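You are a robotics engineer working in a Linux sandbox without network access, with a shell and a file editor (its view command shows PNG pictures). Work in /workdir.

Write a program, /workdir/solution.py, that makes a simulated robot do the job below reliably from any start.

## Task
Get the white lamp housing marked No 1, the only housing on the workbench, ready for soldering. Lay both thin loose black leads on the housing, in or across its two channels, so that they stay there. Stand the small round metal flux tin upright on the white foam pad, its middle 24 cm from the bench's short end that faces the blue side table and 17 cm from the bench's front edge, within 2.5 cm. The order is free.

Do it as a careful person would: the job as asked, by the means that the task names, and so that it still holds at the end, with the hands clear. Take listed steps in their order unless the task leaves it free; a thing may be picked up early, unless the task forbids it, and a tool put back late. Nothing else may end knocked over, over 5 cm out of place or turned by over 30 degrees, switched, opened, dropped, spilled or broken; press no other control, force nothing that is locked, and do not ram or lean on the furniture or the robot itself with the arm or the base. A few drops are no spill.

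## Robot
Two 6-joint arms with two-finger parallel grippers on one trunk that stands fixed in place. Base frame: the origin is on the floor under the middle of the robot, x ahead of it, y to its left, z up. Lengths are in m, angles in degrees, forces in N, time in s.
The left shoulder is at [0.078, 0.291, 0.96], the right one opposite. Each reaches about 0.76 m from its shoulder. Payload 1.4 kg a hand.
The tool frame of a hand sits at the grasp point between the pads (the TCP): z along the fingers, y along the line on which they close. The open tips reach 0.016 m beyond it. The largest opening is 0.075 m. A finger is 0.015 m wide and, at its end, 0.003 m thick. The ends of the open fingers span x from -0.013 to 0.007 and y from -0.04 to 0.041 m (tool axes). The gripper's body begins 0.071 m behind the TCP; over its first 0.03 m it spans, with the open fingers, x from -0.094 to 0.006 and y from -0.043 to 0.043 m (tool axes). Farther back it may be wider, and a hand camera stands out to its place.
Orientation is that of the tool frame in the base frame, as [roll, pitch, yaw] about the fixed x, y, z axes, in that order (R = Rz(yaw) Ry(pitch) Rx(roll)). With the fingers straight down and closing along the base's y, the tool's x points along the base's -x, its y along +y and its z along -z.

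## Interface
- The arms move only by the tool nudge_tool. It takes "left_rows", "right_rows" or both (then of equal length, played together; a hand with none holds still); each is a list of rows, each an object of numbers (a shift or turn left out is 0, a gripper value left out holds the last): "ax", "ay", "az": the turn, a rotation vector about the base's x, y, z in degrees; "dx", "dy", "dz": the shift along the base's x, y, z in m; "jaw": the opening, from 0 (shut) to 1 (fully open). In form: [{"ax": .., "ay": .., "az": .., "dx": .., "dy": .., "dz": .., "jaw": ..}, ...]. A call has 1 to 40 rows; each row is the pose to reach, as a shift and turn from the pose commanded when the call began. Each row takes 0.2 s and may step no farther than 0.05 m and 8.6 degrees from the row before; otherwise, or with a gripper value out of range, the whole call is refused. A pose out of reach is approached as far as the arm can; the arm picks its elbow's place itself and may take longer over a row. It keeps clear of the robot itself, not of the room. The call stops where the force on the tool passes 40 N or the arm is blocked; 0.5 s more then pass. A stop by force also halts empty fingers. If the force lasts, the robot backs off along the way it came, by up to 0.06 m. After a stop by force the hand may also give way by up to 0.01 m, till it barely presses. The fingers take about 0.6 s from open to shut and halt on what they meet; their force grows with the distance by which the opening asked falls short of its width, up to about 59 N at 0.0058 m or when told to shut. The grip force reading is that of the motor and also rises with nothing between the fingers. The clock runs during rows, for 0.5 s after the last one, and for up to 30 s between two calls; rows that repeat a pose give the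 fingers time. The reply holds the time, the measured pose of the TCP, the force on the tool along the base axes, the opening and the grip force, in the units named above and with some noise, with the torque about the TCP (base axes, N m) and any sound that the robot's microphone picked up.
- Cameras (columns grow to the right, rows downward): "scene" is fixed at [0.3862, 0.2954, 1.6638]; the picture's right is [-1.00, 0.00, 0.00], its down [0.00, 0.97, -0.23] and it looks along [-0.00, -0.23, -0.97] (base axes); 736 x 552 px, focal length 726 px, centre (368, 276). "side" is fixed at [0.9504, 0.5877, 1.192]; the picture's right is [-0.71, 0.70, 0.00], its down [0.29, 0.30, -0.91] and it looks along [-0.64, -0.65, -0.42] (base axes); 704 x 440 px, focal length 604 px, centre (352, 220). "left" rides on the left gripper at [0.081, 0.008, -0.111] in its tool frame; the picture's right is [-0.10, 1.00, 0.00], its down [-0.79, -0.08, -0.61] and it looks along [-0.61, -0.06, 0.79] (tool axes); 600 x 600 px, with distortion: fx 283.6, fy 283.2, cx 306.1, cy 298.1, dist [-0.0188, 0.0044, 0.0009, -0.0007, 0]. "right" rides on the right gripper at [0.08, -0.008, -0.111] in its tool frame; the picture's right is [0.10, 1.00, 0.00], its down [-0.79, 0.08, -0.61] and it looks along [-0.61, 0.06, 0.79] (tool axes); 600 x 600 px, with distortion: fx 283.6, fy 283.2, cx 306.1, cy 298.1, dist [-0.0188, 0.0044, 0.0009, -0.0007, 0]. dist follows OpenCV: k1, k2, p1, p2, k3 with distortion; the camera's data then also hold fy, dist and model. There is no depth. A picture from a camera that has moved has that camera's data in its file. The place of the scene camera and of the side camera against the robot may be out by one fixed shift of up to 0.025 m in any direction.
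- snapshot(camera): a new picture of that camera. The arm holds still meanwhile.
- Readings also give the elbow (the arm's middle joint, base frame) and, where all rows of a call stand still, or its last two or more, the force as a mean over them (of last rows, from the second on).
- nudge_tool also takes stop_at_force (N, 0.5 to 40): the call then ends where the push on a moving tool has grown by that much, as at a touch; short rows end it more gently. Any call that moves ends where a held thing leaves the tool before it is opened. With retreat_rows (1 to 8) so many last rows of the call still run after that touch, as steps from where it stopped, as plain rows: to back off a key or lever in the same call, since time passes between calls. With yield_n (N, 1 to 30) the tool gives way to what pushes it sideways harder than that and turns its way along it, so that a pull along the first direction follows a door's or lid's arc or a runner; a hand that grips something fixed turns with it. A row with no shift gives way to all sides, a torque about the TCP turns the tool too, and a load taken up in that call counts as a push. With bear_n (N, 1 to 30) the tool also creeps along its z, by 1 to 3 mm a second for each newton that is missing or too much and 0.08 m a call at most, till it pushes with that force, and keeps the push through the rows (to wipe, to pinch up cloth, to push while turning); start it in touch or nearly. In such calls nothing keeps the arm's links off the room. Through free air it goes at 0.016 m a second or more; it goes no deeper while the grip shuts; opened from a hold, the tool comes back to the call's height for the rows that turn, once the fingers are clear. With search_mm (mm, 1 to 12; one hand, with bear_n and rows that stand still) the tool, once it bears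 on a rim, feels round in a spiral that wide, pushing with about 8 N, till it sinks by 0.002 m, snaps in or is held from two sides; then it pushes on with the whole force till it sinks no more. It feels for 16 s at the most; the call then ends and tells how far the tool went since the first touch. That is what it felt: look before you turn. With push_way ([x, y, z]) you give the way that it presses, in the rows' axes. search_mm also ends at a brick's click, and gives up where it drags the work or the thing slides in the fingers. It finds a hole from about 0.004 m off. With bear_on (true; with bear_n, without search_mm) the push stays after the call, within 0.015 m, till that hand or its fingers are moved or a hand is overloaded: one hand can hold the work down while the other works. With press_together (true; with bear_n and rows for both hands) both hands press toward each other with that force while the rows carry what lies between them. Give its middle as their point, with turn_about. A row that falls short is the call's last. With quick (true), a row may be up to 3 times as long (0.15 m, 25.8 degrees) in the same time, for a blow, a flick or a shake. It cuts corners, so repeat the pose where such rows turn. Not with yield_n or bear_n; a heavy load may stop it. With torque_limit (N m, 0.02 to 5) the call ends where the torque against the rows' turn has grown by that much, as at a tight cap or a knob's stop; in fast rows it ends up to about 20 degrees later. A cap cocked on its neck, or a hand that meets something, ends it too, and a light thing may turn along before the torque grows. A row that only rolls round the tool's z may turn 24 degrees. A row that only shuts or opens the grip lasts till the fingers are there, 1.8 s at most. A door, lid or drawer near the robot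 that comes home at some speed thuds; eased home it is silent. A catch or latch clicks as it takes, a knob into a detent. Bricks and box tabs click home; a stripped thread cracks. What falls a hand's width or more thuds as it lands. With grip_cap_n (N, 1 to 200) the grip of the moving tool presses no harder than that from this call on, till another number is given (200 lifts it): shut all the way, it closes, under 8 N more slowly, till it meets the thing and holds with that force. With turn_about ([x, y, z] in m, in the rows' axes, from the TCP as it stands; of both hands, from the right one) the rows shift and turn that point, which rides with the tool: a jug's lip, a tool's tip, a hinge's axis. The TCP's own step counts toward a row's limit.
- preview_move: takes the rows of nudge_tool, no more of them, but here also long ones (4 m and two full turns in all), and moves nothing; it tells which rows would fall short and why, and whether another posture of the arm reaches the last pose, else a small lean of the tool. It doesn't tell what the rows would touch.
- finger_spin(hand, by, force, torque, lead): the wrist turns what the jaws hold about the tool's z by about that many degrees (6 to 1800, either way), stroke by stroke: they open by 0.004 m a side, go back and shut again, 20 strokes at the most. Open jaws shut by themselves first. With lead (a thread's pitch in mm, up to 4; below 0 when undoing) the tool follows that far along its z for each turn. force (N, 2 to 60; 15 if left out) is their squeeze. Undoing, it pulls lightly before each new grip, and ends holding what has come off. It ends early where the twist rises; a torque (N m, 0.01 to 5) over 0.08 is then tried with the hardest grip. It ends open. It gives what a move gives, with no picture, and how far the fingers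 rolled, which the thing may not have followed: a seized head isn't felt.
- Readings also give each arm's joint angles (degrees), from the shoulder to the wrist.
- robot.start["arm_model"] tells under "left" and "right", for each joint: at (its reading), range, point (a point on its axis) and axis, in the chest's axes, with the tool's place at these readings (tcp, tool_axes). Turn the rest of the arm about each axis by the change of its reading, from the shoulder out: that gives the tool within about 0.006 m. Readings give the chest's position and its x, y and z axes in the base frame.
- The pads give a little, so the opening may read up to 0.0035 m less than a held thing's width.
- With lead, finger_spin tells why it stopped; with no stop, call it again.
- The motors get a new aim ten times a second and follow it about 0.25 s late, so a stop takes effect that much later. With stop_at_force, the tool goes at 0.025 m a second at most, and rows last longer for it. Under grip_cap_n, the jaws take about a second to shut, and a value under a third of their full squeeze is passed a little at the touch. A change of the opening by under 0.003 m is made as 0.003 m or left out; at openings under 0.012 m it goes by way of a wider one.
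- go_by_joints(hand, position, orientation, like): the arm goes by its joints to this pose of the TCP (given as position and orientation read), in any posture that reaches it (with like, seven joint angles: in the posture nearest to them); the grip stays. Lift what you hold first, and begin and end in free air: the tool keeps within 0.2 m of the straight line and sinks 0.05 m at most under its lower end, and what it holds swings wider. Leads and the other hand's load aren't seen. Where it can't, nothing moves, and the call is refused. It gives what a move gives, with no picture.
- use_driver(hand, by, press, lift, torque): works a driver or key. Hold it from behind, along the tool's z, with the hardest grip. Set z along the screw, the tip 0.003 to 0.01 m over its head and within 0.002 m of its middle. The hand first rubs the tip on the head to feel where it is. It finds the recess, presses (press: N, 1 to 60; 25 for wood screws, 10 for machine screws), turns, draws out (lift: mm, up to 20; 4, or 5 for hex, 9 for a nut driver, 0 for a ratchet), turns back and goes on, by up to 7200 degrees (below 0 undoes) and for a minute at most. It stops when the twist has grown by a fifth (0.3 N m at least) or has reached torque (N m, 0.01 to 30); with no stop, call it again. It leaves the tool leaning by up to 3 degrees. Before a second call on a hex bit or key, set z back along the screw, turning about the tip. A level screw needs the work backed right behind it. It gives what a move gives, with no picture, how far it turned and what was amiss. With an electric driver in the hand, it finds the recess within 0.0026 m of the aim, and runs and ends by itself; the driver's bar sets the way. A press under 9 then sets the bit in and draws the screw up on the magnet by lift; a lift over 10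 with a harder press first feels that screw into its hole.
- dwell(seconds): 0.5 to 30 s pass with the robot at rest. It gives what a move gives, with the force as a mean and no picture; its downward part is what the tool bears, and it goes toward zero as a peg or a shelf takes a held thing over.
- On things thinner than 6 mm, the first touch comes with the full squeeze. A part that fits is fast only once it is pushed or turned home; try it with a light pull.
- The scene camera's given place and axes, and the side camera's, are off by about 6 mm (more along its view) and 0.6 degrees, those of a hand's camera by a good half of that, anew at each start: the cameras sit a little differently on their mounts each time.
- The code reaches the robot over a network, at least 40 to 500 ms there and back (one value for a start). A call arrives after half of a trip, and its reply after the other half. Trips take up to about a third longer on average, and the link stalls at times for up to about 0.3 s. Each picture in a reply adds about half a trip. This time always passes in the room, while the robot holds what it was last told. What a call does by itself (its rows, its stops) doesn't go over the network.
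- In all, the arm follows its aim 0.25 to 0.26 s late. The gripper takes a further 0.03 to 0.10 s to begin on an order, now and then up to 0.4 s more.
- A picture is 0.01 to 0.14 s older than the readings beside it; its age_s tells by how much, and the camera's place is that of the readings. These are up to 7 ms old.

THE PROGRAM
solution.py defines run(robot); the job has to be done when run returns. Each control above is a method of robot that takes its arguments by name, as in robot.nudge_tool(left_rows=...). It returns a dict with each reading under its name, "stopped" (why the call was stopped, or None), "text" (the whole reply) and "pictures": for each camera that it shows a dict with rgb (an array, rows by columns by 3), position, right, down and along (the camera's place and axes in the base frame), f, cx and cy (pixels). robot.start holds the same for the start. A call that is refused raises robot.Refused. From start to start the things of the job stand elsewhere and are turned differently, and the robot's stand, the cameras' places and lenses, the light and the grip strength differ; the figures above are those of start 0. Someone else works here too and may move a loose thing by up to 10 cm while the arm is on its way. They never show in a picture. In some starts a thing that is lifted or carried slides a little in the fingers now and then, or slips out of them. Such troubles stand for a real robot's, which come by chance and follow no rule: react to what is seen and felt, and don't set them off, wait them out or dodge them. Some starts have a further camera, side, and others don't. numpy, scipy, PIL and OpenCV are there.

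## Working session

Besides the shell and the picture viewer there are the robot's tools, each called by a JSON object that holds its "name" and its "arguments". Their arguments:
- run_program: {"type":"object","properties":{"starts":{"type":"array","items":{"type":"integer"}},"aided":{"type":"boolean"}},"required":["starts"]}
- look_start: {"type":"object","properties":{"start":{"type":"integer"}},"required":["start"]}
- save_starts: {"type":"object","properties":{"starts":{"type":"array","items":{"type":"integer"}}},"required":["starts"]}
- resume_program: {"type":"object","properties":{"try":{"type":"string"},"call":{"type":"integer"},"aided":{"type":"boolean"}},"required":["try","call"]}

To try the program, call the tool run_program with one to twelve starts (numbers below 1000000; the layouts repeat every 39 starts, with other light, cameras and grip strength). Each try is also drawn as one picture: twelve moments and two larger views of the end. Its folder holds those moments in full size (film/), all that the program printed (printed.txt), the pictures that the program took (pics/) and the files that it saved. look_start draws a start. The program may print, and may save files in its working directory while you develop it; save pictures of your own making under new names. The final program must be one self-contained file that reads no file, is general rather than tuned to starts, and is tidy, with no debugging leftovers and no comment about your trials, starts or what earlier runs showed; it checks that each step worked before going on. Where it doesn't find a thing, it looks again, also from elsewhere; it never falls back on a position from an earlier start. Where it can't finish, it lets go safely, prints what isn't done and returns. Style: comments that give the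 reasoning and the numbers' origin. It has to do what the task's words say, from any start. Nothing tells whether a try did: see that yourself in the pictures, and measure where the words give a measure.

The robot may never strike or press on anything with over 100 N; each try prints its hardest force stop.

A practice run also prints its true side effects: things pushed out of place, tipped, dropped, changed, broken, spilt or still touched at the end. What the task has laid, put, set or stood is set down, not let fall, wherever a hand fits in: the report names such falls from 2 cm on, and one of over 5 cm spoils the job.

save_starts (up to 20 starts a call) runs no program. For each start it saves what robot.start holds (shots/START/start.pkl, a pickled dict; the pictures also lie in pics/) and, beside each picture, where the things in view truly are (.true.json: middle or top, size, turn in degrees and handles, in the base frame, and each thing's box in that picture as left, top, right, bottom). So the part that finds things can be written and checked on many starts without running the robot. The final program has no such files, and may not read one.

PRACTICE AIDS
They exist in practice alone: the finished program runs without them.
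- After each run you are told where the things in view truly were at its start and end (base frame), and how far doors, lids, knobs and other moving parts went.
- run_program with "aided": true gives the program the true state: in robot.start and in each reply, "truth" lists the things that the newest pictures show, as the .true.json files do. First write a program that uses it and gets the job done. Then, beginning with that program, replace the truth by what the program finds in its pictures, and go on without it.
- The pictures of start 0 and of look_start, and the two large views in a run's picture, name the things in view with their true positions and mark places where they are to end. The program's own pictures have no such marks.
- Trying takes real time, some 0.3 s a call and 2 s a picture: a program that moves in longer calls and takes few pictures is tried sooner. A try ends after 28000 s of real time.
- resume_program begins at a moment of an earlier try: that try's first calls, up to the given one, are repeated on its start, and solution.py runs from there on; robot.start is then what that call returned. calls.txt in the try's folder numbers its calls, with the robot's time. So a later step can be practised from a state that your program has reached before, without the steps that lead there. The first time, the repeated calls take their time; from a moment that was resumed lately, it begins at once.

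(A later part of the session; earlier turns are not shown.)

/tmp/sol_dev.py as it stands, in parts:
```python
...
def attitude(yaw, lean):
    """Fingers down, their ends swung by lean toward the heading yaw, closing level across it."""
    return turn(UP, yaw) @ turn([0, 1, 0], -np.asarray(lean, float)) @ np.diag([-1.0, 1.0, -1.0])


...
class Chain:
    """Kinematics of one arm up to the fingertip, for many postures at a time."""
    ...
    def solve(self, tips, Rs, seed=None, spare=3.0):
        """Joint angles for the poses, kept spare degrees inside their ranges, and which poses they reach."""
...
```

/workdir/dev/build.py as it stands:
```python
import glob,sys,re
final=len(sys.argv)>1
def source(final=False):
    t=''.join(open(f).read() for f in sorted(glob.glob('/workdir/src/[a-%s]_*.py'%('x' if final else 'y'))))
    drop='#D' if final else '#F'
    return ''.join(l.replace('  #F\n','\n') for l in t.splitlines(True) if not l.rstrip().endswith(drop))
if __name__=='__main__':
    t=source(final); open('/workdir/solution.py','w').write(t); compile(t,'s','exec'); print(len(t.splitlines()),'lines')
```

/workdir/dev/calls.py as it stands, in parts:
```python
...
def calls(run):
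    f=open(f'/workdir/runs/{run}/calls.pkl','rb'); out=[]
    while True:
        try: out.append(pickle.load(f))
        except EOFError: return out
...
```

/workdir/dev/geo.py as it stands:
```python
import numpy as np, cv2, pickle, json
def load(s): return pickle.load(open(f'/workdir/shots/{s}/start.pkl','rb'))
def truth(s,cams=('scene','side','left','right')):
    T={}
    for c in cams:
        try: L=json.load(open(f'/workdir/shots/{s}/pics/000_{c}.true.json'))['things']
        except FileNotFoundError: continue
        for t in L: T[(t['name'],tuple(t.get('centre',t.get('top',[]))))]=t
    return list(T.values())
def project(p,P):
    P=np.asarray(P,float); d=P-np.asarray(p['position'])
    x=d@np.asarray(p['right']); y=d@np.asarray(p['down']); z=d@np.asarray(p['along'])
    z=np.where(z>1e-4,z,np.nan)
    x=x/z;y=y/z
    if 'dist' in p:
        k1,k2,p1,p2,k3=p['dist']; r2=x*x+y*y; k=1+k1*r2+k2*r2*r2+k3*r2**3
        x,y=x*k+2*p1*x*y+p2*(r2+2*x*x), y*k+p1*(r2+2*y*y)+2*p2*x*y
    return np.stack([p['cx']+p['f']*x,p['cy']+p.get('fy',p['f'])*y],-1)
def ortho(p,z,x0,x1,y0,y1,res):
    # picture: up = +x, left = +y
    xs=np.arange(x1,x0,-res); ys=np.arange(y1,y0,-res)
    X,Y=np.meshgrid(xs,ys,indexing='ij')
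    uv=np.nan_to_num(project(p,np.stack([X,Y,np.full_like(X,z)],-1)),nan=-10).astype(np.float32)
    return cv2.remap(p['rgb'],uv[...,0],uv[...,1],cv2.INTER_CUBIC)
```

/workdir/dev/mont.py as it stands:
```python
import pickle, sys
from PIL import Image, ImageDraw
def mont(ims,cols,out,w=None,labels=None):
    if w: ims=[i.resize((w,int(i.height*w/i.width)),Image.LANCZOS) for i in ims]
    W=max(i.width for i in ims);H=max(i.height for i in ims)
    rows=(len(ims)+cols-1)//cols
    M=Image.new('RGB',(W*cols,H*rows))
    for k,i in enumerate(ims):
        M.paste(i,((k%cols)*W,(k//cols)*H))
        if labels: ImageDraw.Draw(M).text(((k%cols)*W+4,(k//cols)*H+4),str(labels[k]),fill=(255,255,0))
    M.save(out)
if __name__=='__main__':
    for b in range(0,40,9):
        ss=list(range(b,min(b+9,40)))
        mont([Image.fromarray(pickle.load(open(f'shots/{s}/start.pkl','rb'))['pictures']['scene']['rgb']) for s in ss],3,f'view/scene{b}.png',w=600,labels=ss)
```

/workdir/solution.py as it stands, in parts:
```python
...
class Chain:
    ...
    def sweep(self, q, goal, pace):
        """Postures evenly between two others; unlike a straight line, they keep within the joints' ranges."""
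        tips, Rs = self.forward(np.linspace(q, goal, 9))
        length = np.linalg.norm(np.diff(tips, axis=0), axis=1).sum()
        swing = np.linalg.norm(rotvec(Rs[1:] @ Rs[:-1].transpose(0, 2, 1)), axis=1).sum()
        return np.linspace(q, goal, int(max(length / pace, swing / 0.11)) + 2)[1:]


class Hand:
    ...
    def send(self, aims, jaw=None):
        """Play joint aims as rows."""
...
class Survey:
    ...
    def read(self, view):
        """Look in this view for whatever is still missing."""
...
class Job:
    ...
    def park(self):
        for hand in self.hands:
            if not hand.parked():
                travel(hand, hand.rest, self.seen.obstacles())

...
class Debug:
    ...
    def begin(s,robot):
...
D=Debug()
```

```bash
cd /workdir && cat src/g_job.py
```

```text
GOAL_FROM_END, GOAL_FROM_FRONT = 0.24, 0.17
GOAL_SLACK = 0.013


class Survey:
    """What is where on the bench, gathered from one view or more."""

    def __init__(self, earlier=None):
        self.earlier = earlier
        self.bench = earlier and earlier.bench
        self.housing = self.stand = self.tin = None
        self.cable, self.loose, self.laid = np.zeros((0, 3)), [], []

    def missing(self):
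        found = {"the bench's corner": self.bench, "the housing": self.housing, "the iron's stand": self.stand,
                 "the tin": self.tin, "a lead": True if len(self.loose + self.laid) >= 2 else None}
        return [name for name, thing in found.items() if thing is None]

    def read(self, view):
        """Look in this view for whatever is still missing."""
        self.bench = self.bench or find_bench(view)
        if self.housing is None:
            pose = find_housing(view)
            if pose is not None:
                self.housing = np.r_[raised(view, pose[:2], pose[2], HOUSING_Z), HOUSING_Z, pose[3:]]
        if self.stand is None and self.bench:
            self.stand = find_stand(view, self.bench)
        if not len(self.cable):
            cable = find_cable(view)
            height = np.where(self.on_plate(cable, 0.02), PLATE_Z + 0.006, LEAD_Z)
            self.cable = at_height(raised(view, cable, LEAD_Z, height[:, None]), height)
        if self.tin is None:
            self.tin = find_tin(view, WORK_AREA, self.rim_height)
        if self.bench and self.housing is not None and len(self.loose + self.laid) < 2:
            self.read_leads(view)

    def read_leads(self, view):
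        def add(lines, found):
            for line in found:
                known = self.laid + self.loose
                apart = min((np.median(cKDTree(other).query(line)[0]) for other in known), default=1.0)
                if len(known) < 2 and apart > (0.004 if all(any(k is f for f in found) for k in known) else 0.012):
                    lines.append(line)

        chart = Chart(view, HOUSING_Z + 0.004, [self.housing[:2] - 0.13, self.housing[:2] + 0.13])
        band = within(self.housing, np.array([GASKET[0] - 0.005, 0.09]), chart.xy)
        across = find_leads(chart, band, self.housing[3] + np.arange(35, 146, 5), 0.6)
        add(self.laid, [line for line in across if within(self.housing, FLANGE, line.mean(0), -0.012)])
        solid = np.zeros_like(view.hidden)
        for parts in (self.housing_parts(), self.stand_parts()):
            if parts:
                cv2.fillConvexPoly(solid, cv2.convexHull(np.int32(view.project(np.vstack([p for _, p in parts[:6]])))), 1.0)
        chart = Chart(view, LEAD_Z)
        clear = cv2.dilate(lookup(solid, view.project(at_height(chart.xy, LEAD_Z))), chart.disc(0.004)) == 0
        add(self.loose, find_leads(chart, clear & on_bench(self.bench, chart.xy, 0.012)))

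    def on_plate(self, xy, margin=0.0):
        return np.zeros(xy.shape[:-1], bool) if self.stand is None else within(self.stand, PLATE, xy, margin)

    def rim_height(self, xy):
        return (PLATE_Z if self.on_plate(xy) else PAD_Z) + TIN_HEIGHT

    def goal(self):
        corner, inward, along = self.bench
        return corner + GOAL_FROM_FRONT * inward + GOAL_FROM_END * along

    def tin_stands(self):
        return bool(self.bench) and self.tin is not None and np.linalg.norm(self.tin[:2] - self.goal()) < GOAL_SLACK

    def housing_parts(self):
        body = box(np.r_[-FLANGE, BENCH_Z - HOUSING_Z], np.r_[FLANGE, 0.0], 0.006)
        return [] if self.housing is None else [(0.0, placed(body, self.housing[None])[0])]

    def stand_parts(self):
        parts = [(0.0, box(np.r_[-PLATE, BENCH_Z], np.r_[PLATE, PLATE_Z], 0.006))]
        parts += [(radius, polyline(rod)) for radius, rod in STAND_RODS]
        return [] if self.stand is None else [(radius, placed(points, self.stand[None])[0]) for radius, points in parts]

    def obstacles(self, but=None):
        parts = [(0.003, self.cable)] + self.housing_parts() + self.stand_parts()
        if self.tin is not None and self.tin is not but:
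            parts.append((0.0, tin_points(self.tin)))
        parts += [(0.004, at_height(line, LEAD_Z)) for line in self.loose if line is not but]
        parts += [(0.004, at_height(line, HOUSING_Z + 0.004)) for line in self.laid]
        return Obstacles(parts)


def travel(hand, goal, obstacles, jaw=None):
    """Go to a posture by the joints' direct way, lifted over whatever is under it."""
    chain, points = hand.chain, hand_points(max(hand.opening, jaw or 0))
    margin, pace = (0.035, 0.035) if hand.load is None else (0.018, 0.018)
    if hand.load is not None:
        points = np.vstack([points, hand.load])
    path = np.vstack([hand.q, chain.sweep(hand.q, goal, pace)])
    tips, Rs = chain.forward(path)
    heights = np.linspace(tips[0, 2], tips[-1, 2], len(tips))
    for level in np.arange(0.95, heights.min() - 0.01, -0.01):
        low = np.flatnonzero(heights < level + 0.01)
        if len(low):
            heights[low[obstacles.gap(points, at_height(tips[low], level), Rs[low]) < margin]] = level + 0.01
    heights = ndimage.maximum_filter1d(heights, 3)
    over = chain.solve(at_height(tips, heights), Rs, path)[0]
    up, down = (chain.line(path[k], chain.forward(over[k][None])[0][0], None, pace) for k in (0, -1))
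    D(' travel', hand.name, 'to', tips[-1], 'heights', heights[::3].round(2))  #D
    hand.follow(np.vstack([up[:-1], over, down[-2::-1], goal]), jaw)


def go(hand, tip, R, obstacles, jaw=None):
    travel(hand, hand.chain.solve(tip, R)[0][0], obstacles, jaw)


def pinch(hand, what, load, refuge):
    hand.grip(0.0)
    D('  gripped', hand.opening)  #D
    if not HELD[0] < hand.opening < HELD[1]:
        raise Setback(f"the fingers didn't close on {what}")
    hand.load, hand.refuge = load, refuge


def release(hand, opening):
    hand.ease()
    hand.load = None
    hand.grip(opening)
    hand.move(hand.tip + 0.045 * UP, pace=0.012)


class Job:
    def __init__(self, robot):
        self.robot = robot
        self.hands = Hand(robot, "left"), Hand(robot, "right")
        self.shift = np.zeros(3)
        self.seen = Survey()

    def park(self):
        for hand in self.hands:
            if not hand.parked():
                travel(hand, hand.rest, self.seen.obstacles())

    def fixed_view(self, camera):
        return View(self.robot.snapshot(camera=camera)["pictures"][camera], self.shift)

    def views(self):
        """The bench as the scene camera sees it, and then from elsewhere for as long as more is asked for."""
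        self.park()
        if not D.blind:  #D
         yield self.fixed_view("scene")  #D
        yield self.fixed_view("scene")  #F
        if "side" in self.robot.start["pictures"]:
            yield self.fixed_view("side")
        for hand, y in zip(self.hands, (0.17, -0.08)):
            for lean in (0.0, 25.0):
                go(hand, np.array([0.42, y, 0.96]), attitude(0.0, lean), self.seen.obstacles(), 0.01)
                yield hand.view()
            self.park()
        if not D.blind:  #D
         yield self.fixed_view("scene")  #D
        yield self.fixed_view("scene")  #F

    def survey(self):
        seen = Survey(self.seen)
        for view in self.views():
            seen.read(view)
            D('survey missing', seen.missing()) if seen.missing() else 0  #D
            if not seen.missing():
                break
        self.seen = seen
        D('survey housing', seen.housing, 'tin', seen.tin, 'goal', seen.bench and seen.goal(), 'loose', [l.mean(0) for l in seen.loose], 'laid', [l.mean(0) for l in seen.laid])  #D

    def sight_housing(self, hand):
        """How far from its surveyed place a hand above the housing finds it, or None."""
        middle = self.seen.housing[:3]
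        pose = find_housing(hand.view(), [middle[:2] - 0.16, middle[:2] + 0.16], 3.0)
        if pose is None or abs((pose[3] - self.seen.housing[3] + 90) % 180 - 90) > 12:
            return None
        level = Rotation.from_euler("xy", pose[4:], degrees=True).as_matrix()
        return hand.tip + (pose[:3] - hand.tip) @ level - middle

    def calibrate(self):
        shots = [(View(self.robot.start["pictures"][hand.name]), hand.tip, hand.R) for hand in self.hands]
        self.park()
        for hand, shot in zip(self.hands, shots):
            hand.calibrate([shot, (hand.view(), hand.tip, hand.R)])
            D('mount', hand.name, hand.mount)  #D
        hand = self.hands[0]
        for _ in range(3):
            pose = find_housing(self.fixed_view("scene"))
            if pose is None:
                continue
            self.shift[2] += HOUSING_Z - pose[2]
            self.seen.housing = np.r_[pose[:2], HOUSING_Z, pose[3:]]
            reach = pose[:2] - hand.chain.points[0, :2]
            R = attitude(bearing(reach) + 20, np.interp(np.linalg.norm(reach), [0.43, 0.60], [15, 40]))
            go(hand, at_height(pose, HOUSING_Z + 0.09), R, self.seen.obstacles(), 0.01)
            offset = self.sight_housing(hand)
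            self.park()
            again = find_housing(self.fixed_view("scene"))
            if offset is not None and again is not None and np.linalg.norm((again - pose)[:2]) < 0.008:
                self.shift[:2] += offset[:2]
                D('shift', self.shift, 'seen', offset + self.seen.housing[:3])  #D
                return

    def choose_lead(self):
        seen, best = self.seen, (np.inf,)
        for line in seen.loose:
            obstacles = seen.obstacles(line)
            for hand, extra in zip(self.hands, (0.0, 2.0)):
                for cost, tip, R, opening, load in lead_grasps(hand, line, obstacles) if extra < best[0] else []:
                    if cost + extra >= best[0] - 0.3:
                        break
                    total = cost + extra + lead_place(hand, R, load, seen.housing, seen.laid, obstacles)[0]
                    best = min(best, (total, hand, line, tip, R, opening, load), key=lambda choice: choice[0])
        if np.isinf(best[0]):
            raise Setback("no hand can get at a lead")
        D('lead plan', best[0], best[1].name, best[3], D.yl(best[4]), best[5])  #D
        return best[1:]

    def lay_lead(self):
        hand, line, tip, R, opening, load = self.choose_lead()
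        hand.tried.append((tip, R))
        obstacles = self.seen.obstacles(line)
        go(hand, tip + 0.065 * UP, R, obstacles, opening)
        for aside, lengthwise, height in ((0.04, 0.03, 0.024), (0.012, 0.0, 0.013)):
            shift = track_lead(hand.view(), line, tip[:2], aside, lengthwise)
            if shift is None:
                raise Setback("the lead isn't where it was")
            tip, line = tip + np.r_[shift, 0], line + shift
            hand.move(tip + height * UP, R, pace=0.012)
        if not hand.touch_down(PAD_Z - 0.02):
            raise Setback("the fingers didn't reach the bench")
        pinch(hand, "a lead", load, (hand.tip, R))
        hand.move(hand.tip + 0.04 * UP, pace=0.012)
        cost, tip, R = lead_place(hand, R, load, self.seen.housing, self.seen.laid, obstacles)
        D('place plan', cost, tip, D.yl(R))  #D
        go(hand, tip + 0.055 * UP, R, obstacles)
        offset = self.sight_housing(hand)
        D('  offset', offset)  #D
        if offset is None or np.linalg.norm(offset) > 0.04:
            raise Setback("the housing isn't where it was")
        hand.move(tip + offset + 0.015 * UP, R, pace=0.012)
        if not hand.touch_down(tip[2] + offset[2] - 0.02):
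            raise Setback("the lead didn't come to rest on the housing")
        release(hand, 0.016)
        hand.tried.pop()

    def choose_pinch(self, obstacles):
        """Straight to the goal if a hand can; otherwise to a free spot on the way, for the other hand."""
        rim, goal = self.seen.tin, at_height(self.seen.goal(), PAD_Z + TIN_HEIGHT)
        steps = np.arange(-0.15, 0.151, 0.03)
        spots = goal + options(steps, steps, [0.0]).T
        room = obstacles.tree.query(at_height(spots, PAD_Z + 0.01))[0] - TIN_RADIUS
        miss = np.linalg.norm(spots - goal, axis=1)
        usable = (room > 0.025) & on_bench(self.seen.bench, spots, 0.08) & (miss < np.linalg.norm(rim - goal) - 0.04)
        for choices in ([goal], spots[usable][np.argsort(miss[usable])]):
            best = min(((*tin_plan(hand, rim, choices, obstacles), hand) for hand in self.hands), key=lambda plan: plan[0])
            if np.isfinite(best[0]):
                D('tin plan', best[0], best[5].name, best[1], D.yl(best[2]), best[3], D.yl(best[4]))  #D
                return best[1:]
        raise Setback("no hand can get at the tin")

    def move_tin(self):
        rim = self.seen.tin
        obstacles = self.seen.obstacles(rim)
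        side, R, spot, turned, hand = self.choose_pinch(obstacles)
        back, tip = -np.cross(R[:, 1], UP), wall_point(rim, R, side)
        hand.tried.append((tip, R))
        go(hand, tip + 0.115 * UP + 0.02 * back, R, obstacles, PINCH_OPENING)
        for spread, standoff in ((0.012, 0.06 * UP + 0.01 * back), (0.005, 0.024 * UP), (0.003, 0.0)):
            pose, value = track_tin(hand.view(), rim, spread)
            D('  tin fit', pose, value)  #D
            if value < 0.55 or np.linalg.norm(pose[:3] - rim) > 4 * spread:
                raise Setback("the tin isn't where it was")
            rim, tip = pose[:3], placed(wall_point(np.zeros(3), R, side)[None], pose[None])[0, 0]
            hand.move(tip + standoff, R, pace=0.01)
        D('  at depth', hand.tip - tip)  #D
        D.peek(hand)  #D
        obstacles.shift = rim - self.seen.tin
        end = wall_point(spot + obstacles.shift, turned, side)
        pinch(hand, "the tin's wall", (tin_points(rim) - tip) @ R, (end, turned))
        hand.move(hand.tip + 0.018 * UP, pace=0.008)
        hand.move(hand.tip + 0.014 * UP + 0.018 * back, pace=0.008)
        D.peek(hand)  #D
        go(hand, end + 0.025 * UP, turned, obstacles)
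        if not hand.touch_down(end[2] - 0.025):
            raise Setback("the tin didn't come to rest on the pad")
        release(hand, PINCH_OPENING)
        hand.tried.pop()

    def withdraw(self, hand):
        """Set down what the hand holds at its safe place, let go and come up."""
        if hand.load is not None:
            tip, R = hand.refuge
            with contextlib.suppress(Setback):
                go(hand, tip + 0.025 * UP, R, self.seen.obstacles())
            with contextlib.suppress(Setback):
                hand.touch_down(PAD_Z - 0.02)
        if not hand.parked():
            hand.load = None
            for _ in range(2):
                with contextlib.suppress(Setback):
                    return release(hand, max(hand.opening, PINCH_OPENING))

    def attempt(self, step):
        try:
            step()
            return True
        except Setback as why:
            print("Setback:", why)
            D('SETBACK', why)  #D
            for hand in self.hands:
                self.withdraw(hand)
            return False

    def work(self):
        self.attempt(self.calibrate)
        tries = {self.lay_lead: 9, self.move_tin: 7, None: 3}
        while True:
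            surveyed, seen = self.attempt(self.survey), self.seen
            if not surveyed:
                step = None
            elif seen.loose and tries[self.lay_lead]:
                step = self.lay_lead
            elif seen.stand is not None and seen.tin is not None and not seen.tin_stands() and tries[self.move_tin]:
                step = self.move_tin
            else:
                break
            if not tries[step]:
                break
            tries[step] -= 1
            if step:
                self.attempt(step)
        self.attempt(self.park)
        self.report()

    def report(self):
        seen = self.seen
        undone = [f"{name} wasn't found" for name in seen.missing()]
        if len(seen.laid) < 2:
            undone.append(f"{len(seen.laid)} of the 2 leads are seen on the housing")
        if not seen.tin_stands():
            undone.append("the tin isn't seen at its place on the pad")
        print("Not done: " + "; ".join(undone) if undone else "Done: both leads lie on the housing and the tin stands at its place.")


def run(robot):
    robot = D.begin(robot)  #D
    Job(robot).work()
```

```bash
cd /workdir && ls runs | tail -20 && ls runs/014_start28 runs/014_start28/pics && cat runs/014_start28/printed.txt && cat dev/brief.py dev/lg.sh dev/show.py dev/lib.py dev/replay.py dev/calls.py dev/plan.py
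```

```text
011_start17
011_start2
011_start21
011_start24
011_start28
011_start30
011_start35
011_start7
011_start8
011_start9
012_start17
012_start21
012_start28
012_start49
012_start54
012_start58
012_start7
012_start77
013_start28
014_start28
runs/014_start28:
calls.txt
film
film.png
pics
printed.txt
solution.py

runs/014_start28/pics:
156_side.json
156_side.png
157_scene.json
157_scene.png
[0.5764, 0.0968, 0.8647] [20.1, 65.7, 0.0, 29.5, 76.2, 71.0, -100.6] [3.5, -1.6, -4.8] [-0.38, -1.23, 0.06]
[0.5764, 0.0968, 0.8648] [20.1, 65.7, 0.0, 29.5, 76.2, 71.0, -100.6] [3.3, -2.0, -3.7] [-0.39, -1.19, 0.03]
[0.5763, 0.0968, 0.865] [20.1, 65.7, 0.0, 29.6, 76.2, 71.0, -100.6] [1.8, -1.9, -3.5] [-0.4, -1.21, 0.06]
[0.4708, 0.1145, 0.8616] [22.6, 44.3, 0.0, 69.1, 68.7, 71.0, -98.4] [10.3, -2.7, -0.1] [0.05, 0.05, -0.04]
import sys,glob,re,os
import numpy as np
for d in sorted(glob.glob(f'/workdir/runs/{sys.argv[1]}_*')):
    L=open(d+'/log.txt').read().splitlines()
    miss=np.array([[float(x) for x in re.findall(r'-?\d+',l.replace('.',' '))] for l in L if l.startswith('       miss')])
    out=[os.path.basename(d)[4:],f'miss rms {np.sqrt((miss[:,:3]**2).mean(0)).round(1)} max {np.abs(miss[:,:3]).max():.0f} elbow {miss[:,3].min():.0f}']
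    out+=['T'+' '.join(l.split()[3:7]) for l in L if l.startswith('tin plan')]
    out+=['\n    trk',' '.join('%.0f/%.0f(%.2f)'%(1000*float(l.split()[1]),1000*float(l.split()[2]),float(l.split()[-1])) for l in L if l.startswith('  track'))]
    out+=['tin',' '.join(l.split()[-1][1:4] for l in L if l.startswith('  tin fit')),'grip',' '.join('%.1f'%(1000*float(l.split()[-1])) for l in L if l.startswith('  gripped'))]
    out+=['\n    '+l[:110] for l in L if l.startswith(('SETBACK','survey missing'))]
    print(*out)
#!/bin/bash
# brief log
grep -v -E "lead candidate|strength|^  stand|^  bench|^    pic|^  housing" /workdir/runs/$1/log.txt | cut -c1-${2:-150}
import pickle,sys,glob
sys.path.insert(0,'/workdir/dev')
from mont import mont
from PIL import Image
# usage: show.py run cam(s) cols width [first last]
run,cams,cols,w=sys.argv[1],sys.argv[2].split(','),int(sys.argv[3]),int(sys.argv[4])
fs=[f for f in sorted(glob.glob(f'/workdir/runs/{run}/pics/*.png')) if f.split('_')[-1][:-4] in cams and '/000_' not in f]
if len(sys.argv)>5: fs=fs[int(sys.argv[5]):int(sys.argv[6])]
mont([Image.open(f) for f in fs],cols,'/workdir/view/a.png',w=w,labels=[f.split('/')[-1] for f in fs])
import glob,sys,types,pickle,json,time
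import numpy as np, cv2
sys.path.insert(0,'/workdir/dev')
from geo import load,truth
from mont import mont
from PIL import Image
np.set_printoptions(precision=3,suppress=True,linewidth=200)
from build import source
open('/tmp/sol_dev.py','w').write(source()); sys.path.insert(0,'/tmp')
import sol_dev as S
def pic(path):
    j=json.load(open(path[:-4]+'.json')); j['rgb']=np.array(Image.open(path).convert('RGB')); return j
def off(s):
    h=[t for t in truth(s%39 if s>39 else s) if t['name']=='lamp housing'][0]['centre']; return np.round(np.array(h[:2])-[.444,-.05],2)
def g8(x,g=0.8): return (255*np.clip(x/255.,0,1)**g).astype(np.uint8)
from lib import *
from calls import calls
import re,os
class FakeRobot: pass
def shots(run):
    """yield n, camera, picture, hand (state at the time), following log lines"""
    c=calls(run); d=f'/workdir/runs/{run}'
    fs=[f for f in sorted(glob.glob(d+'/pics/*.png')) if '/000_' not in f]
    L=open(d+'/log.txt').read().splitlines()
    r=FakeRobot(); r.start=c[0][2]; H={h:S.Hand(r,h) for h in('left','right')}
    for l in L:
        if l.startswith('mount'): H[l.split()[1]].mount=vec(l)
    k=0
    for n,(name,kw,rep) in enumerate(c):
        if name=='nudge_tool':
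            for h in H:
                if h+'_rows' in kw: H[h].note(rep)
        if name=='snapshot':
            cam=kw['camera']; f=fs[k]; k+=1; assert cam in f
            i=L.index(f'    pic #{n} {cam}'); j=i+1
            while j<len(L) and not L[j].startswith(('    pic','      #')): j+=1
            def get(f=f,p=rep['pictures'][cam]): return {**p,'rgb':np.array(Image.open(f).convert('RGB'))}
            yield n,cam,get,H.get(cam),L[i+1:j]
def vec(l,k=0): return np.array([float(x) for x in re.findall(r'\[([^\]]*)\]',l)[k].split()])
import pickle,sys,numpy as np
def calls(run):
    f=open(f'/workdir/runs/{run}/calls.pkl','rb'); out=[]
    while True:
        try: out.append(pickle.load(f))
        except EOFError: return out
if __name__=='__main__':
    np.set_printoptions(precision=3,suppress=True,linewidth=200)
    c=calls(sys.argv[1]); h=sys.argv[2]
    for i in range(int(sys.argv[3]),min(int(sys.argv[4])+1,len(c))):
        n,kw,r=c[i]
        if n=='snapshot': continue
        rows=kw.get(h+'_rows',[])
        print(i,len(rows),'t',r['time_s'],r[h+'_position'],r[h+'_joint angles'],r[h+'_force'],r[h+'_wrist_torque'],(r['stopped'] or '')[:30])
from lib import *
sh=pickle.load(open('/workdir/dev/shifts.pkl','rb'))
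class R: pass
for s in map(int,sys.argv[1:]) if sys.argv[1:] else range(39):
    if s not in sh: continue
    r=R(); r.start=load(s); j=S.Job(r); t0=time.time()
    v=S.View(r.start['pictures']['scene'],np.array(sh[s])); j.seen.read(v); out=[s,off(s),j.seen.missing()]
    try:
        for k in range(len(j.seen.loose)):
            hand,line,tip,Rm,op,ld=j.choose_lead(); ob=j.seen.obstacles(line)
            c,t2,R2=S.lead_place(hand,Rm,ld,j.seen.housing,j.seen.laid,ob)
            q=hand.chain.solve(np.array([tip,t2]),np.array([Rm,R2]))[0]
            out.append(f'{hand.name[0]}{S.D.yl(Rm)}>{S.D.yl(R2)[0]} e{q[0,2]:.0f},{q[1,2]:.0f} c{c:.1f}')
            j.seen.loose=[l for l in j.seen.loose if l is not line]; j.seen.laid.append((t2+ld@R2.T)[:,:2])
        for k in range(3):
            if j.seen.tin is None or j.seen.tin_stands(): break
            side,Rm,spot,tu,hand=j.choose_pinch(j.seen.obstacles(j.seen.tin))
            out.append(f'T{hand.name[0]}{side:.0f}{S.D.yl(Rm)}>{S.D.yl(tu)[0]} {(spot[:2]-j.seen.goal()).round(2)}'); j.seen.tin=spot
    except S.Setback as e: out.append(e)
    print(*out,'%.0fs'%(time.time()-t0),flush=True)
```

View /workdir/start0/pics/000_scene.png

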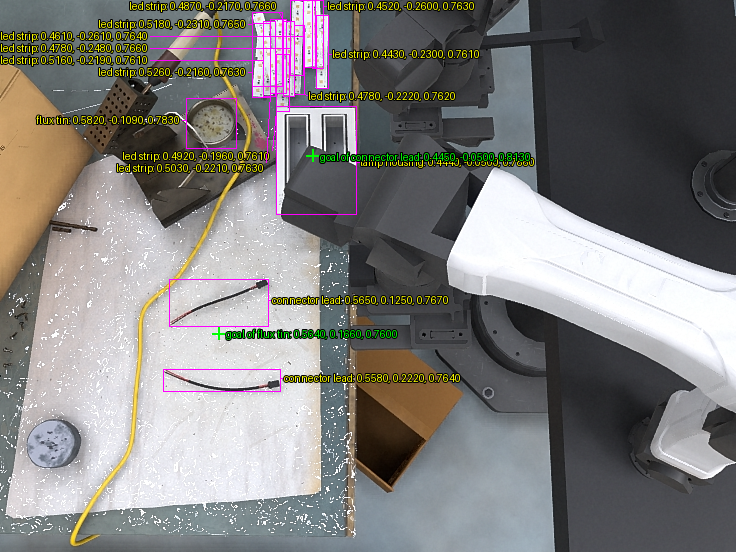

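View /workdir/runs/014_start28/pics/156_side.png

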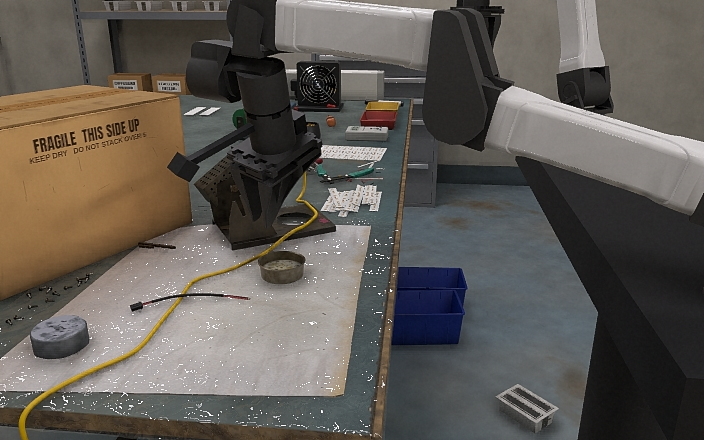

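View /workdir/runs/014_start28/pics/157_scene.png

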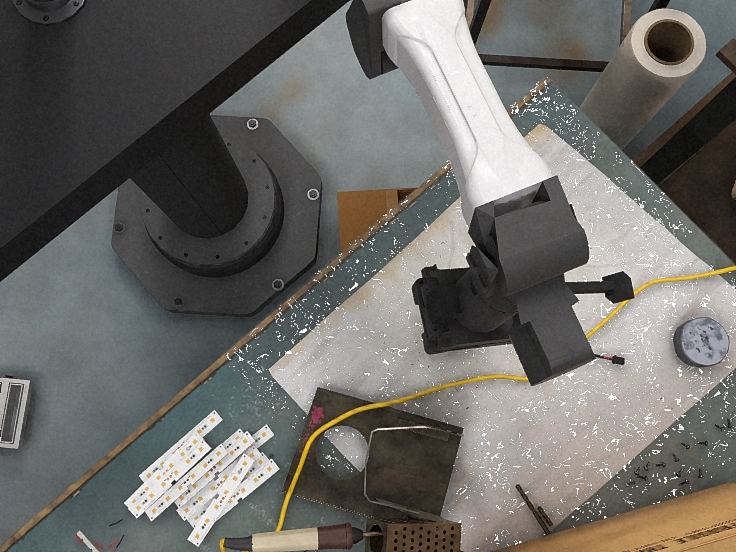

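```bash
cd /workdir && cat runs/013_start28/solution.py | tail -30; python3 - <<'E'
import sys; sys.path.insert(0,'dev')
from lib import *
s=load(0); print(s['arm_model']['left']['range'], s['arm_model']['left']['at'])
E
python3 dev/calls.py 012_start28 left 118 130
```

```text
        pickle.dump(('start',{},slim(robot.start)),rec); seen={}
        class Proxy:
            start=robot.start; Refused=robot.Refused
            def __getattr__(p,name):
                def call(**kw):
                    s.n+=1; r=getattr(robot,name)(**kw); pickle.dump((name,kw,slim(r)),rec); rec.flush()
                    if name=='snapshot': s(f'    pic #{s.n}',kw['camera'])
                    return r
                return call
        return Proxy()
D=Debug()


def run(robot):
    robot = D.begin(robot)
    job = Job(robot); job.park(); h = job.hands[0]; f = open('scan.txt','w')
    for j5 in (90, 70, 110):
        row = []
        for roll in (-110, -90, -70, -45, 0, 45, 70, 90, 110):
            for pitch in (65, 85):
                q = np.array([-10., 35, 55, pitch, j5, roll])
                try:
                    h.send(h.chain.sweep(h.aim, q, 0.04))
                except Setback as e:
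                    print(e)
            r = robot.dwell(seconds=0.5)
            row.append('%d:%.0f/%.2f' % (roll, r['left_joint angles'][4], np.linalg.norm(r['left_wrist_torque'])))
            if j5 == 70 and roll in (-90, -110): robot.snapshot(camera='side'); robot.snapshot(camera='scene')
            h.send(h.chain.sweep(h.aim, q - [0, 0, 0, 20, 0, 0], 0.04))
        print(j5, *row, file=f, flush=True)
[[-148.0, 173.0], [-88.0, 118.0], [0.0, 0.0], [2.0, 175.0], [-88.0, 88.0], [2.0, 178.0], [-118.0, 118.0]] [27.34, 9.29, 0.0, 89.34, 81.12, 90.03, 27.33]
119 15 t 222.1 [0.2244, 0.5487, 1.0119] [-55.6, 16.1, 0.0, 78.9, 85.1, 90.7, -3.6] [0.3, 0.3, 0.6] [0.1, 0.06, 0.01] 
120 0 t 226.9 [0.2241, 0.5489, 1.0116] [-55.7, 16.1, 0.0, 78.9, 85.1, 90.7, -3.6] [0.4, 0.1, 1.0] [0.08, 0.03, 0.03] 
122 0 t 229.4 [0.2241, 0.5487, 1.0115] [-55.7, 16.1, 0.0, 79.0, 85.1, 90.6, -3.6] [1.0, -0.2, 0.8] [0.05, 0.06, 0.05] 
124 0 t 234.5 [0.2241, 0.5486, 1.0114] [-55.7, 16.1, 0.0, 79.0, 85.1, 90.6, -3.6] [0.1, -0.3, -0.5] [0.04, 0.02, 0.03] 
126 31 t 244.0 [0.5787, 0.0959, 0.8688] [20.1, 65.3, 0.0, 29.5, 75.7, 71.0, -100.6] [3.1, -1.9, -4.4] [-0.41, -1.21, 0.05] 
128 5 t 247.5 [0.5235, 0.1162, 0.7935] [20.2, 69.0, 0.0, 38.4, 79.0, 71.2, -100.2] [7.6, -3.9, -3.0] [-0.27, -0.76, 0.03] 
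130 3 t 249.4 [0.5129, 0.114, 0.8221] [20.9, 63.7, 0.0, 42.4, 80.1, 71.3, -99.3] [11.0, -4.7, -1.7] [-0.07, -0.31, 0.07] 
```

```bash
cd /workdir && grep -n -A22 "#121\|#124" runs/012_start28/log.txt | cut -c1-220 | sed -n 1,60p; python3 - <<'E'
import sys; sys.path.insert(0,'dev')
from lib import *
from calls import calls
c=calls('012_start28')
print(c[126][2]['text'])
for r in c[126][1]['left_rows']: print({k:round(v,3) for k,v in r.items()})
E
```

```text
306:    pic #121 right
307-  housing [0.4037 0.0107 0.8015 90.3647 0. 0.] 0.0799 0.1572
308-survey missing (the housing, a lead)
309- travel right to [0.42 -0.08 0.96] heights [0.94 0.96]
310-      #122 t229 r [0.4174 -0.0821 0.9522] aim [0.002 0.003 0.012] F [4. 3. 1.] op 0.0097 
311-       miss [-3. -2. -8.] elbow 82
312-    pic #123 right
313-  housing [0.4112 0.0347 0.7782 88.8815 0. 0.] 0.08181 0.1312
314-survey missing (the housing, a lead)
315- travel right to [0.2212 -0.5418 0.9985] heights [0.96 0.96 0.97 0.98 0.99 1.]
316:      #124 t234 r [0.2166 -0.5432 0.9963] aim [0.002 0.004 0.005] F [3. -4. 2.] op 0.0097 
317-       miss [-5. -1. -2.] elbow 80
318-    pic #125 scene
319-  housing [0.811 0.1661 0.8326 82.991 0. 0.] 0.07681 0.112
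320-survey missing (the housing, a lead)
321-survey housing None tin [0.5384 0.0844 0.785] goal [0.5514 0.1469] loose () laid ()
322-tin plan 0.0016 left -1 (-120, 19) [0.5514 0.1469 0.785] (-120, 19)
323- travel left to [0.5315 0.1131 0.841] heights [1. 0.98 0.97 0.95 0.94 0.92 0.9 0.89 0.87 0.85]
324-      #126 t244 l [0.5825 0.0949 0.8522] aim [-0.05 0.015 -0.002] F [3. -2. -4.] op 0.0212 
325-       miss [51. -18. 11.] elbow 29
326-    pic #127 left
327-  tin candidate [0.5554 0.0832] 0.5925 0.9643
328-  tin fit [0.5575 0.089 0.7932 0. -2.752 -3.1966] 0.709
329-      #128 t248 l [0.5228 0.1169 0.7764] aim [-0.01 0.002 0.011] F [8. -4. -3.] op 0.0212 
330-       miss [3. -2. -19.] elbow 38
331-    pic #129 left
332-  tin fit [0.548 0.0936 0.7883 0. -1.0383 -4.0547] 0.5962
333-      #130 t249 l [0.5123 0.1148 0.805] aim [0.012 -0.008 0.] F [11. -5. -2.] op 0.0212 
334-       miss [-11. 7. 5.] elbow 42
335-    pic #131 left
336-  tin fit [0.5492 0.0928 0.7902 0. -1.3461 -2.9514] 0.6854
337-      #132 t251 l [0.5006 0.1171 0.7776] aim [0.02 -0.01 -0.008] F [3. 0. 0.] op 0.0212 
338-       miss [-24. 10. -1.] elbow 46
time_s: 244.0
left_position: [0.5787, 0.0959, 0.8688]
left_orientation: [166.7, 16.6, 55.8]
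left_force: [3.1, -1.9, -4.4]
left_wrist_torque: [-0.41, -1.21, 0.05]
left_opening: 0.0212
left_grasp_force: 0.1
left_joint angles: [20.1, 65.3, 0.0, 29.5, 75.7, 71.0, -100.6]
left_elbow: [0.3041, 0.2112, 1.07]
right_position: [0.2204, -0.5475, 1.0122]
right_orientation: [-179.8, 0.1, 127.7]
right_force: [2.9, -4.0, 1.8]
right_wrist_torque: [-0.03, 0.06, 0.02]
right_opening: 0.0097
right_grasp_force: 0.2
right_joint angles: [-56.3, 15.1, 0.0, 80.0, 84.7, 90.1, -4.1]
right_elbow: [0.1089, -0.3739, 1.215]
left joints allow a turn about the tool's z of: [10.0, 0.0]
chest position: [-0.0, 0.0001, 0.9598]
chest axes: [[1.0, 0.0, 0.0], [0.0, 1.0, 0.0], [0.0, 0.0, 1.0]]
{'dx': 0.002, 'dy': 0.003, 'dz': -0.001, 'ax': 0.62, 'ay': -0.42, 'az': -0.0, 'jaw': 0.28}
{'dx': 0.012, 'dy': 0.004, 'dz': 0.0, 'ax': 1.044, 'ay': -0.964, 'az': -3.275, 'jaw': 0.28}
{'dx': 0.023, 'dy': 0.006, 'dz': 0.001, 'ax': 1.468, 'ay': -1.507, 'az': -6.552, 'jaw': 0.28}
{'dx': 0.037, 'dy': 0.001, 'dz': -0.004, 'ax': 0.434, 'ay': -1.743, 'az': -12.704, 'jaw': 0.28}
{'dx': 0.053, 'dy': -0.003, 'dz': -0.01, 'ax': -0.141, 'ay': -2.295, 'az': -18.854, 'jaw': 0.28}
{'dx': 0.07, 'dy': -0.008, 'dz': -0.015, 'ax': -0.638, 'ay': -2.907, 'az': -25.004, 'jaw': 0.28}
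{'dx': 0.086, 'dy': -0.014, 'dz': -0.021, 'ax': -1.135, 'ay': -3.53, 'az': -31.15, 'jaw': 0.28}
{'dx': 0.103, 'dy': -0.02, 'dz': -0.027, 'ax': -1.633, 'ay': -4.164, 'az': -37.294, 'jaw': 0.28}
{'dx': 0.119, 'dy': -0.028, 'dz': -0.032, 'ax': -2.133, 'ay': -4.811, 'az': -43.433, 'jaw': 0.28}
{'dx': 0.136, 'dy': -0.037, 'dz': -0.038, 'ax': -2.637, 'ay': -5.474, 'az': -49.569, 'jaw': 0.28}
{'dx': 0.152, 'dy': -0.047, 'dz': -0.043, 'ax': -3.146, 'ay': -6.153, 'az': -55.699, 'jaw': 0.28}
{'dx': 0.168, 'dy': -0.059, 'dz': -0.049, 'ax': -3.661, 'ay': -6.853, 'az': -61.825, 'jaw': 0.28}
{'dx': 0.183, 'dy': -0.071, 'dz': -0.055, 'ax': -4.184, 'ay': -7.574, 'az': -67.943, 'jaw': 0.28}
{'dx': 0.199, 'dy': -0.085, 'dz': -0.06, 'ax': -4.715, 'ay': -8.318, 'az': -74.056, 'jaw': 0.28}
{'dx': 0.213, 'dy': -0.099, 'dz': -0.066, 'ax': -5.256, 'ay': -9.09, 'az': -80.16, 'jaw': 0.28}
{'dx': 0.225, 'dy': -0.116, 'dz': -0.071, 'ax': -6.478, 'ay': -9.513, 'az': -86.191, 'jaw': 0.28}
{'dx': 0.238, 'dy': -0.133, 'dz': -0.076, 'ax': -7.055, 'ay': -10.344, 'az': -92.272, 'jaw': 0.28}
{'dx': 0.25, 'dy': -0.151, 'dz': -0.082, 'ax': -7.647, 'ay': -11.211, 'az': -98.344, 'jaw': 0.28}
{'dx': 0.262, 'dy': -0.171, 'dz': -0.088, 'ax': -8.257, 'ay': -12.117, 'az': -104.404, 'jaw': 0.28}
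{'dx': 0.273, 'dy': -0.191, 'dz': -0.093, 'ax': -8.885, 'ay': -13.065, 'az': -110.451, 'jaw': 0.28}
{'dx': 0.282, 'dy': -0.212, 'dz': -0.099, 'ax': -9.534, 'ay': -14.06, 'az': -116.484, 'jaw': 0.28}
{'dx': 0.291, 'dy': -0.234, 'dz': -0.104, 'ax': -10.207, 'ay': -15.106, 'az': -122.502, 'jaw': 0.28}
{'dx': 0.298, 'dy': -0.257, 'dz': -0.11, 'ax': -10.904, 'ay': -16.209, 'az': -128.502, 'jaw': 0.28}
{'dx': 0.304, 'dy': -0.281, 'dz': -0.115, 'ax': -11.63, 'ay': -17.373, 'az': -134.484, 'jaw': 0.28}
{'dx': 0.308, 'dy': -0.306, 'dz': -0.121, 'ax': -12.386, 'ay': -18.607, 'az': -140.445, 'jaw': 0.28}
{'dx': 0.311, 'dy': -0.331, 'dz': -0.127, 'ax': -13.176, 'ay': -19.915, 'az': -146.382, 'jaw': 0.28}
{'dx': 0.313, 'dy': -0.357, 'dz': -0.132, 'ax': -13.852, 'ay': -21.38, 'az': -152.315, 'jaw': 0.28}
{'dx': 0.314, 'dy': -0.383, 'dz': -0.138, 'ax': -14.111, 'ay': -23.157, 'az': -158.288, 'jaw': 0.28}
{'dx': 0.315, 'dy': -0.41, 'dz': -0.143, 'ax': -14.322, 'ay': -25.071, 'az': -164.242, 'jaw': 0.28}
{'dx': 0.306, 'dy': -0.435, 'dz': -0.156, 'ax': -17.04, 'ay': -25.928, 'az': -169.779, 'jaw': 0.28}
{'dx': 0.309, 'dy': -0.436, 'dz': -0.14, 'ax': -14.463, 'ay': -27.148, 'az': -170.178, 'jaw': 0.28}
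```

```bash
cd /workdir && python3 - <<'E'
import sys; sys.path.insert(0,'dev')
from lib import *
from calls import calls
c=calls('012_start28')
ch=S.Chain(c[0][2],'left')
for spare in (0,3,6):
    print(ch.solve(np.array([0.5315,0.1131,0.841]),S.attitude(-120.,19.),spare=spare))
for z in (0.82,0.80,0.78): print(z,ch.solve(np.array([0.5215,0.1131,z]),S.attitude(-120.,19.),spare=0))
for i in (126,128,130,132): print(c[i][2]['left_joint angles'],[l for l in c[i][2]['text'].splitlines() if 'allow' in l])
import collections
print(collections.Counter(l for n,k,r in c for l in r.get('text','').splitlines() if 'allow' in l or 'short' in l or 'reach' in l))
E
```

```text
(array([[  20.281,   66.577,   28.332,   88.   ,   71.299, -100.19 ]]), array([ True]))
(array([[  20.296,   64.198,   33.   ,   85.   ,   71.33 , -100.025]]), array([False]))
(array([[ 20.303,  59.547,  42.   ,  78.837,  71.335, -99.827]]), array([False]))
0.82 (array([[ 20.671,  61.342,  43.296,  78.559,  71.263, -99.855]]), array([ True]))
0.8 (array([[ 20.671,  61.771,  47.022,  74.403,  71.263, -99.855]]), array([ True]))
0.78 (array([[ 20.671,  62.686,  49.83 ,  70.68 ,  71.263, -99.855]]), array([ True]))
[20.1, 65.3, 0.0, 29.5, 75.7, 71.0, -100.6] ["left joints allow a turn about the tool's z of: [10.0, 0.0]"]
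[20.2, 69.0, 0.0, 38.4, 79.0, 71.2, -100.2] ["left joints allow a turn about the tool's z of: [10.0, 0.0]"]
[20.9, 63.7, 0.0, 42.4, 80.1, 71.3, -99.3] ["left joints allow a turn about the tool's z of: [10.0, -10.0]"]
[21.1, 64.9, 0.0, 46.5, 77.4, 71.3, -99.2] ["left joints allow a turn about the tool's z of: [10.0, -20.0]"]
Counter({"left joints allow a turn about the tool's z of: [160.0, -80.0]": 16, "left joints allow a turn about the tool's z of: [140.0, -100.0]": 13, "left joints allow a turn about the tool's z of: [120.0, -130.0]": 12, "right joints allow a turn about the tool's z of: [80.0, -150.0]": 12, "left joints allow a turn about the tool's z of: [90.0, -150.0]": 8, "left joints allow a turn about the tool's z of: [110.0, -120.0]": 8, "right joints allow a turn about the tool's z of: [130.0, -120.0]": 7, "right joints allow a turn about the tool's z of: [140.0, -90.0]": 7, "right joints allow a turn about the tool's z of: [100.0, -130.0]": 6, "left joints allow a turn about the tool's z of: [120.0, -120.0]": 6, "left joints allow a turn about the tool's z of: [10.0, -80.0]": 5, "left joints allow a turn about the tool's z of: [10.0, -20.0]": 5, "left joints allow a turn about the tool's z of: [30.0, -20.0]": 4, "left joints allow a turn about the tool's z of: [160.0, -70.0]": 3, "right joints allow a turn about the tool's z of: [90.0, -20.0]": 3, "right joints allow a turn about the tool's z of: [90.0, -150.0]": 3, "left joints allow a turn about the tool's z of: [10.0, 0.0]": 3, "left joints allow a turn about the tool's z of: [20.0, -80.0]": 2, "left joints allow a turn about the tool's z of: [10.0, -10.0]": 2, "right joints allow a turn about the tool's z of: [150.0, -90.0]": 1, "right joints allow a turn about the tool's z of: [120.0, -120.0]": 1, "right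 joints allow a turn about the tool's z of: [80.0, -160.0]": 1, "right joints allow a turn about the tool's z of: [110.0, -130.0]": 1, 'right hand out of reach, approached as far as the arm can: row 1 (row 1: the arm is stretched; short by 0.0 m and 4.0 degrees)': 1, "right joints allow a turn about the tool's z of: [130.0, -110.0]": 1, "left joints allow a turn about the tool's z of: [110.0, -130.0]": 1, "left joints allow a turn about the tool's z of: [0.0, -10.0]": 1, "left joints allow a turn about the tool's z of: [20.0, -20.0]": 1, "left joints allow a turn about the tool's z of: [120.0, -110.0]": 1})
```

```bash
cd /workdir && python3 dev/build.py && python3 - <<'E'
t=open('/workdir/solution.py').read()
t+='''

def run(robot):
    robot = D.begin(robot)
    job = Job(robot); job.park(); h = job.hands[0]
    def to(q):
        q=np.array(q,float)
        try: h.send(h.chain.sweep(h.aim, q, 0.03))
        except Setback as e: print(e)
        r = robot.dwell(seconds=0.5)
        print(q.astype(int), [a for k,a in enumerate(r['left_joint angles']) if k!=2], r['left_force'], r['left_wrist_torque'])
    to([0,40,45,70,71,-100])
    for sh in (45,55,62):
        to([20,sh,35,70,71,-100]); to([20,sh,35,85,71,-100])
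    to([20,62,35,85,71,-60]); to([20,62,35,85,90,-60]); to([20,62,35,85,90,-100]); to([20,62,35,85,71,-100]); to([20,45,35,85,71,-100])
'''
open('/workdir/solution.py','w').write(t)
E
```

```text
1140 lines
```

{"name": "run_program", "arguments": {"starts": [28]}}

```text
start 28: the program ran to its end; ended at 46 s after 26 calls; force stops 0; side effects: none; picture: runs/015_start28/film.png
truly, at the start (base frame, m): connector lead middle [0.504, 0.106, 0.767], turned 156.0 degrees; lamp housing middle [0.444, -0.05, 0.786], turned -88.0 degrees; connector lead middle [0.635, 0.182, 0.766], turned -130.0 degrees; flux tin middle [0.582, -0.109, 0.783], turned -70.0 degrees; white foam pad top [0.56, 0.21, 0.762], turned -90.0 degrees; led strip middle [0.443, -0.23, 0.761], turned -90.0 degrees; led strip middle [0.492, -0.196, 0.761], turned 87.0 degrees; led strip middle [0.478, -0.222, 0.762], turned -91.0 degrees; led strip middle [0.487, -0.217, 0.766], turned -90.0 degrees; led strip middle [0.452, -0.26, 0.763], turned 94.0 degrees; led strip middle [0.478, -0.248, 0.766], turned -90.0 degrees; led strip middle [0.461, -0.261, 0.764], turned -88.0 degrees; led strip middle [0.503, -0.222, 0.763], turned 89.0 degrees; led strip middle [0.516, -0.219, 0.761], turned -90.0 degrees; led strip middle [0.526, -0.216, 0.763], turned -92.0 degrees; led strip middle [0.518, -0.231, 0.765], turned 106.0 degrees
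truly, at the end (base frame, m): connector lead middle [0.504, 0.106, 0.767], turned 156.0 degrees; lamp housing middle [0.444, -0.05, 0.786], turned -88.0 degrees; connector lead middle [0.635, 0.182, 0.766], turned -130.0 degrees; flux tin middle [0.582, -0.109, 0.783], turned -70.0 degrees; white foam pad top [0.56, 0.21, 0.762], turned -90.0 degrees; soldering iron stand middle [0.617, -0.079, 0.821], turned -57.0 degrees; housing carton front flap middle [0.867, 0.04, 0.974], turned to -0.0 degrees (shut 0.0, open 130.0); soldering iron middle [0.626, -0.15, 0.861], turned 52.0 degrees; drill bit middle [0.759, 0.026, 0.764], turned -9.0 degrees; broken drill bit middle [0.773, 0.031, 0.764], turned -7.0 degrees; screw middle [0.808, 0.145, 0.762], turned -77.0 degrees; board offcut middle [0.449, -0.451, 0.761], turned 173.0 degrees; screw middle [0.812, 0.157, 0.762], turned -75.0 degrees; screw middle [0.817, 0.143, 0.762], turned 35.0 degrees; steel bench block middle [0.752, 0.301, 0.773], turned -90.0 degrees; screw middle [0.82, 0.168, 0.762], turned 55.0 degrees
truly, parts that move: wire stripper handle turns from 38 (shut) to 0 (open) degrees: -0 at the start, -0 to -0 on the way, -0 at the end; housing carton front flap turns from 0 (shut) to 130 (open) degrees: -0 at the start, -0 to -0 on the way, -0 at the end
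[   0   40   45   70   71 -100] [-0.4, 40.8, 42.6, 71.6, 71.2, -99.9] [-6.8, 0.2, -3.0] [-0.01, -0.01, 0.07]
[  20   45   35   70   71 -100] [19.9, 45.6, 33.2, 71.0, 70.9, -99.8] [-9.8, 3.9, -5.8] [-0.06, -0.06, 0.01]
[  20   45   35   85   71 -100] [19.9, 46.5, 32.8, 79.6, 70.9, -100.3] [-2.2, 0.3, -3.7] [-0.3, -0.75, 0.0]
[  20   55   35   70   71 -100] [19.9, 56.2, 31.5, 71.7, 71.0, -100.2] [-8.7, 2.7, -3.0] [-0.03, -0.06, -0.02]
[  20   55   35   85   71 -100] [20.0, 56.9, 31.8, 78.1, 70.8, -100.3] [1.9, -1.7, -1.2] [-0.38, -0.93, 0.01]
[  20   62   35   70   71 -100] [20.0, 65.3, 30.4, 73.1, 70.9, -100.2] [5.9, -2.0, -0.5] [0.03, 0.05, 0.0]
[  20   62   35   85   71 -100] [20.1, 64.4, 32.1, 77.4, 70.9, -100.3] [3.2, -1.7, -3.8] [-0.36, -1.0, -0.02]
[ 20  62  35  85  71 -60] [19.9, 63.4, 32.7, 77.2, 71.0, -60.6] [-8.0, 1.1, -5.3] [-0.35, -1.06, 0.01]
[ 20  62  35  85  90 -60] [20.0, 63.6, 32.7, 78.0, 89.6, -60.2] [2.4, -0.8, -2.4] [-0.32, -0.9, 0.0]
[  20   62   35   85   90 -100] [19.9, 63.8, 31.6, 77.1, 89.7, -99.7] [-9.2, 2.8, -4.4] [-0.45, -1.16, 0.02]
[  20   62   35   85   71 -100] [20.0, 64.0, 32.3, 77.5, 71.4, -100.1] [2.2, -1.4, -2.5] [-0.28, -0.96, 0.01]
[  20   45   35   85   71 -100] [19.8, 47.3, 32.0, 79.6, 71.2, -100.3] [4.5, -2.2, -1.1] [-0.24, -0.79, 0.02]
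```

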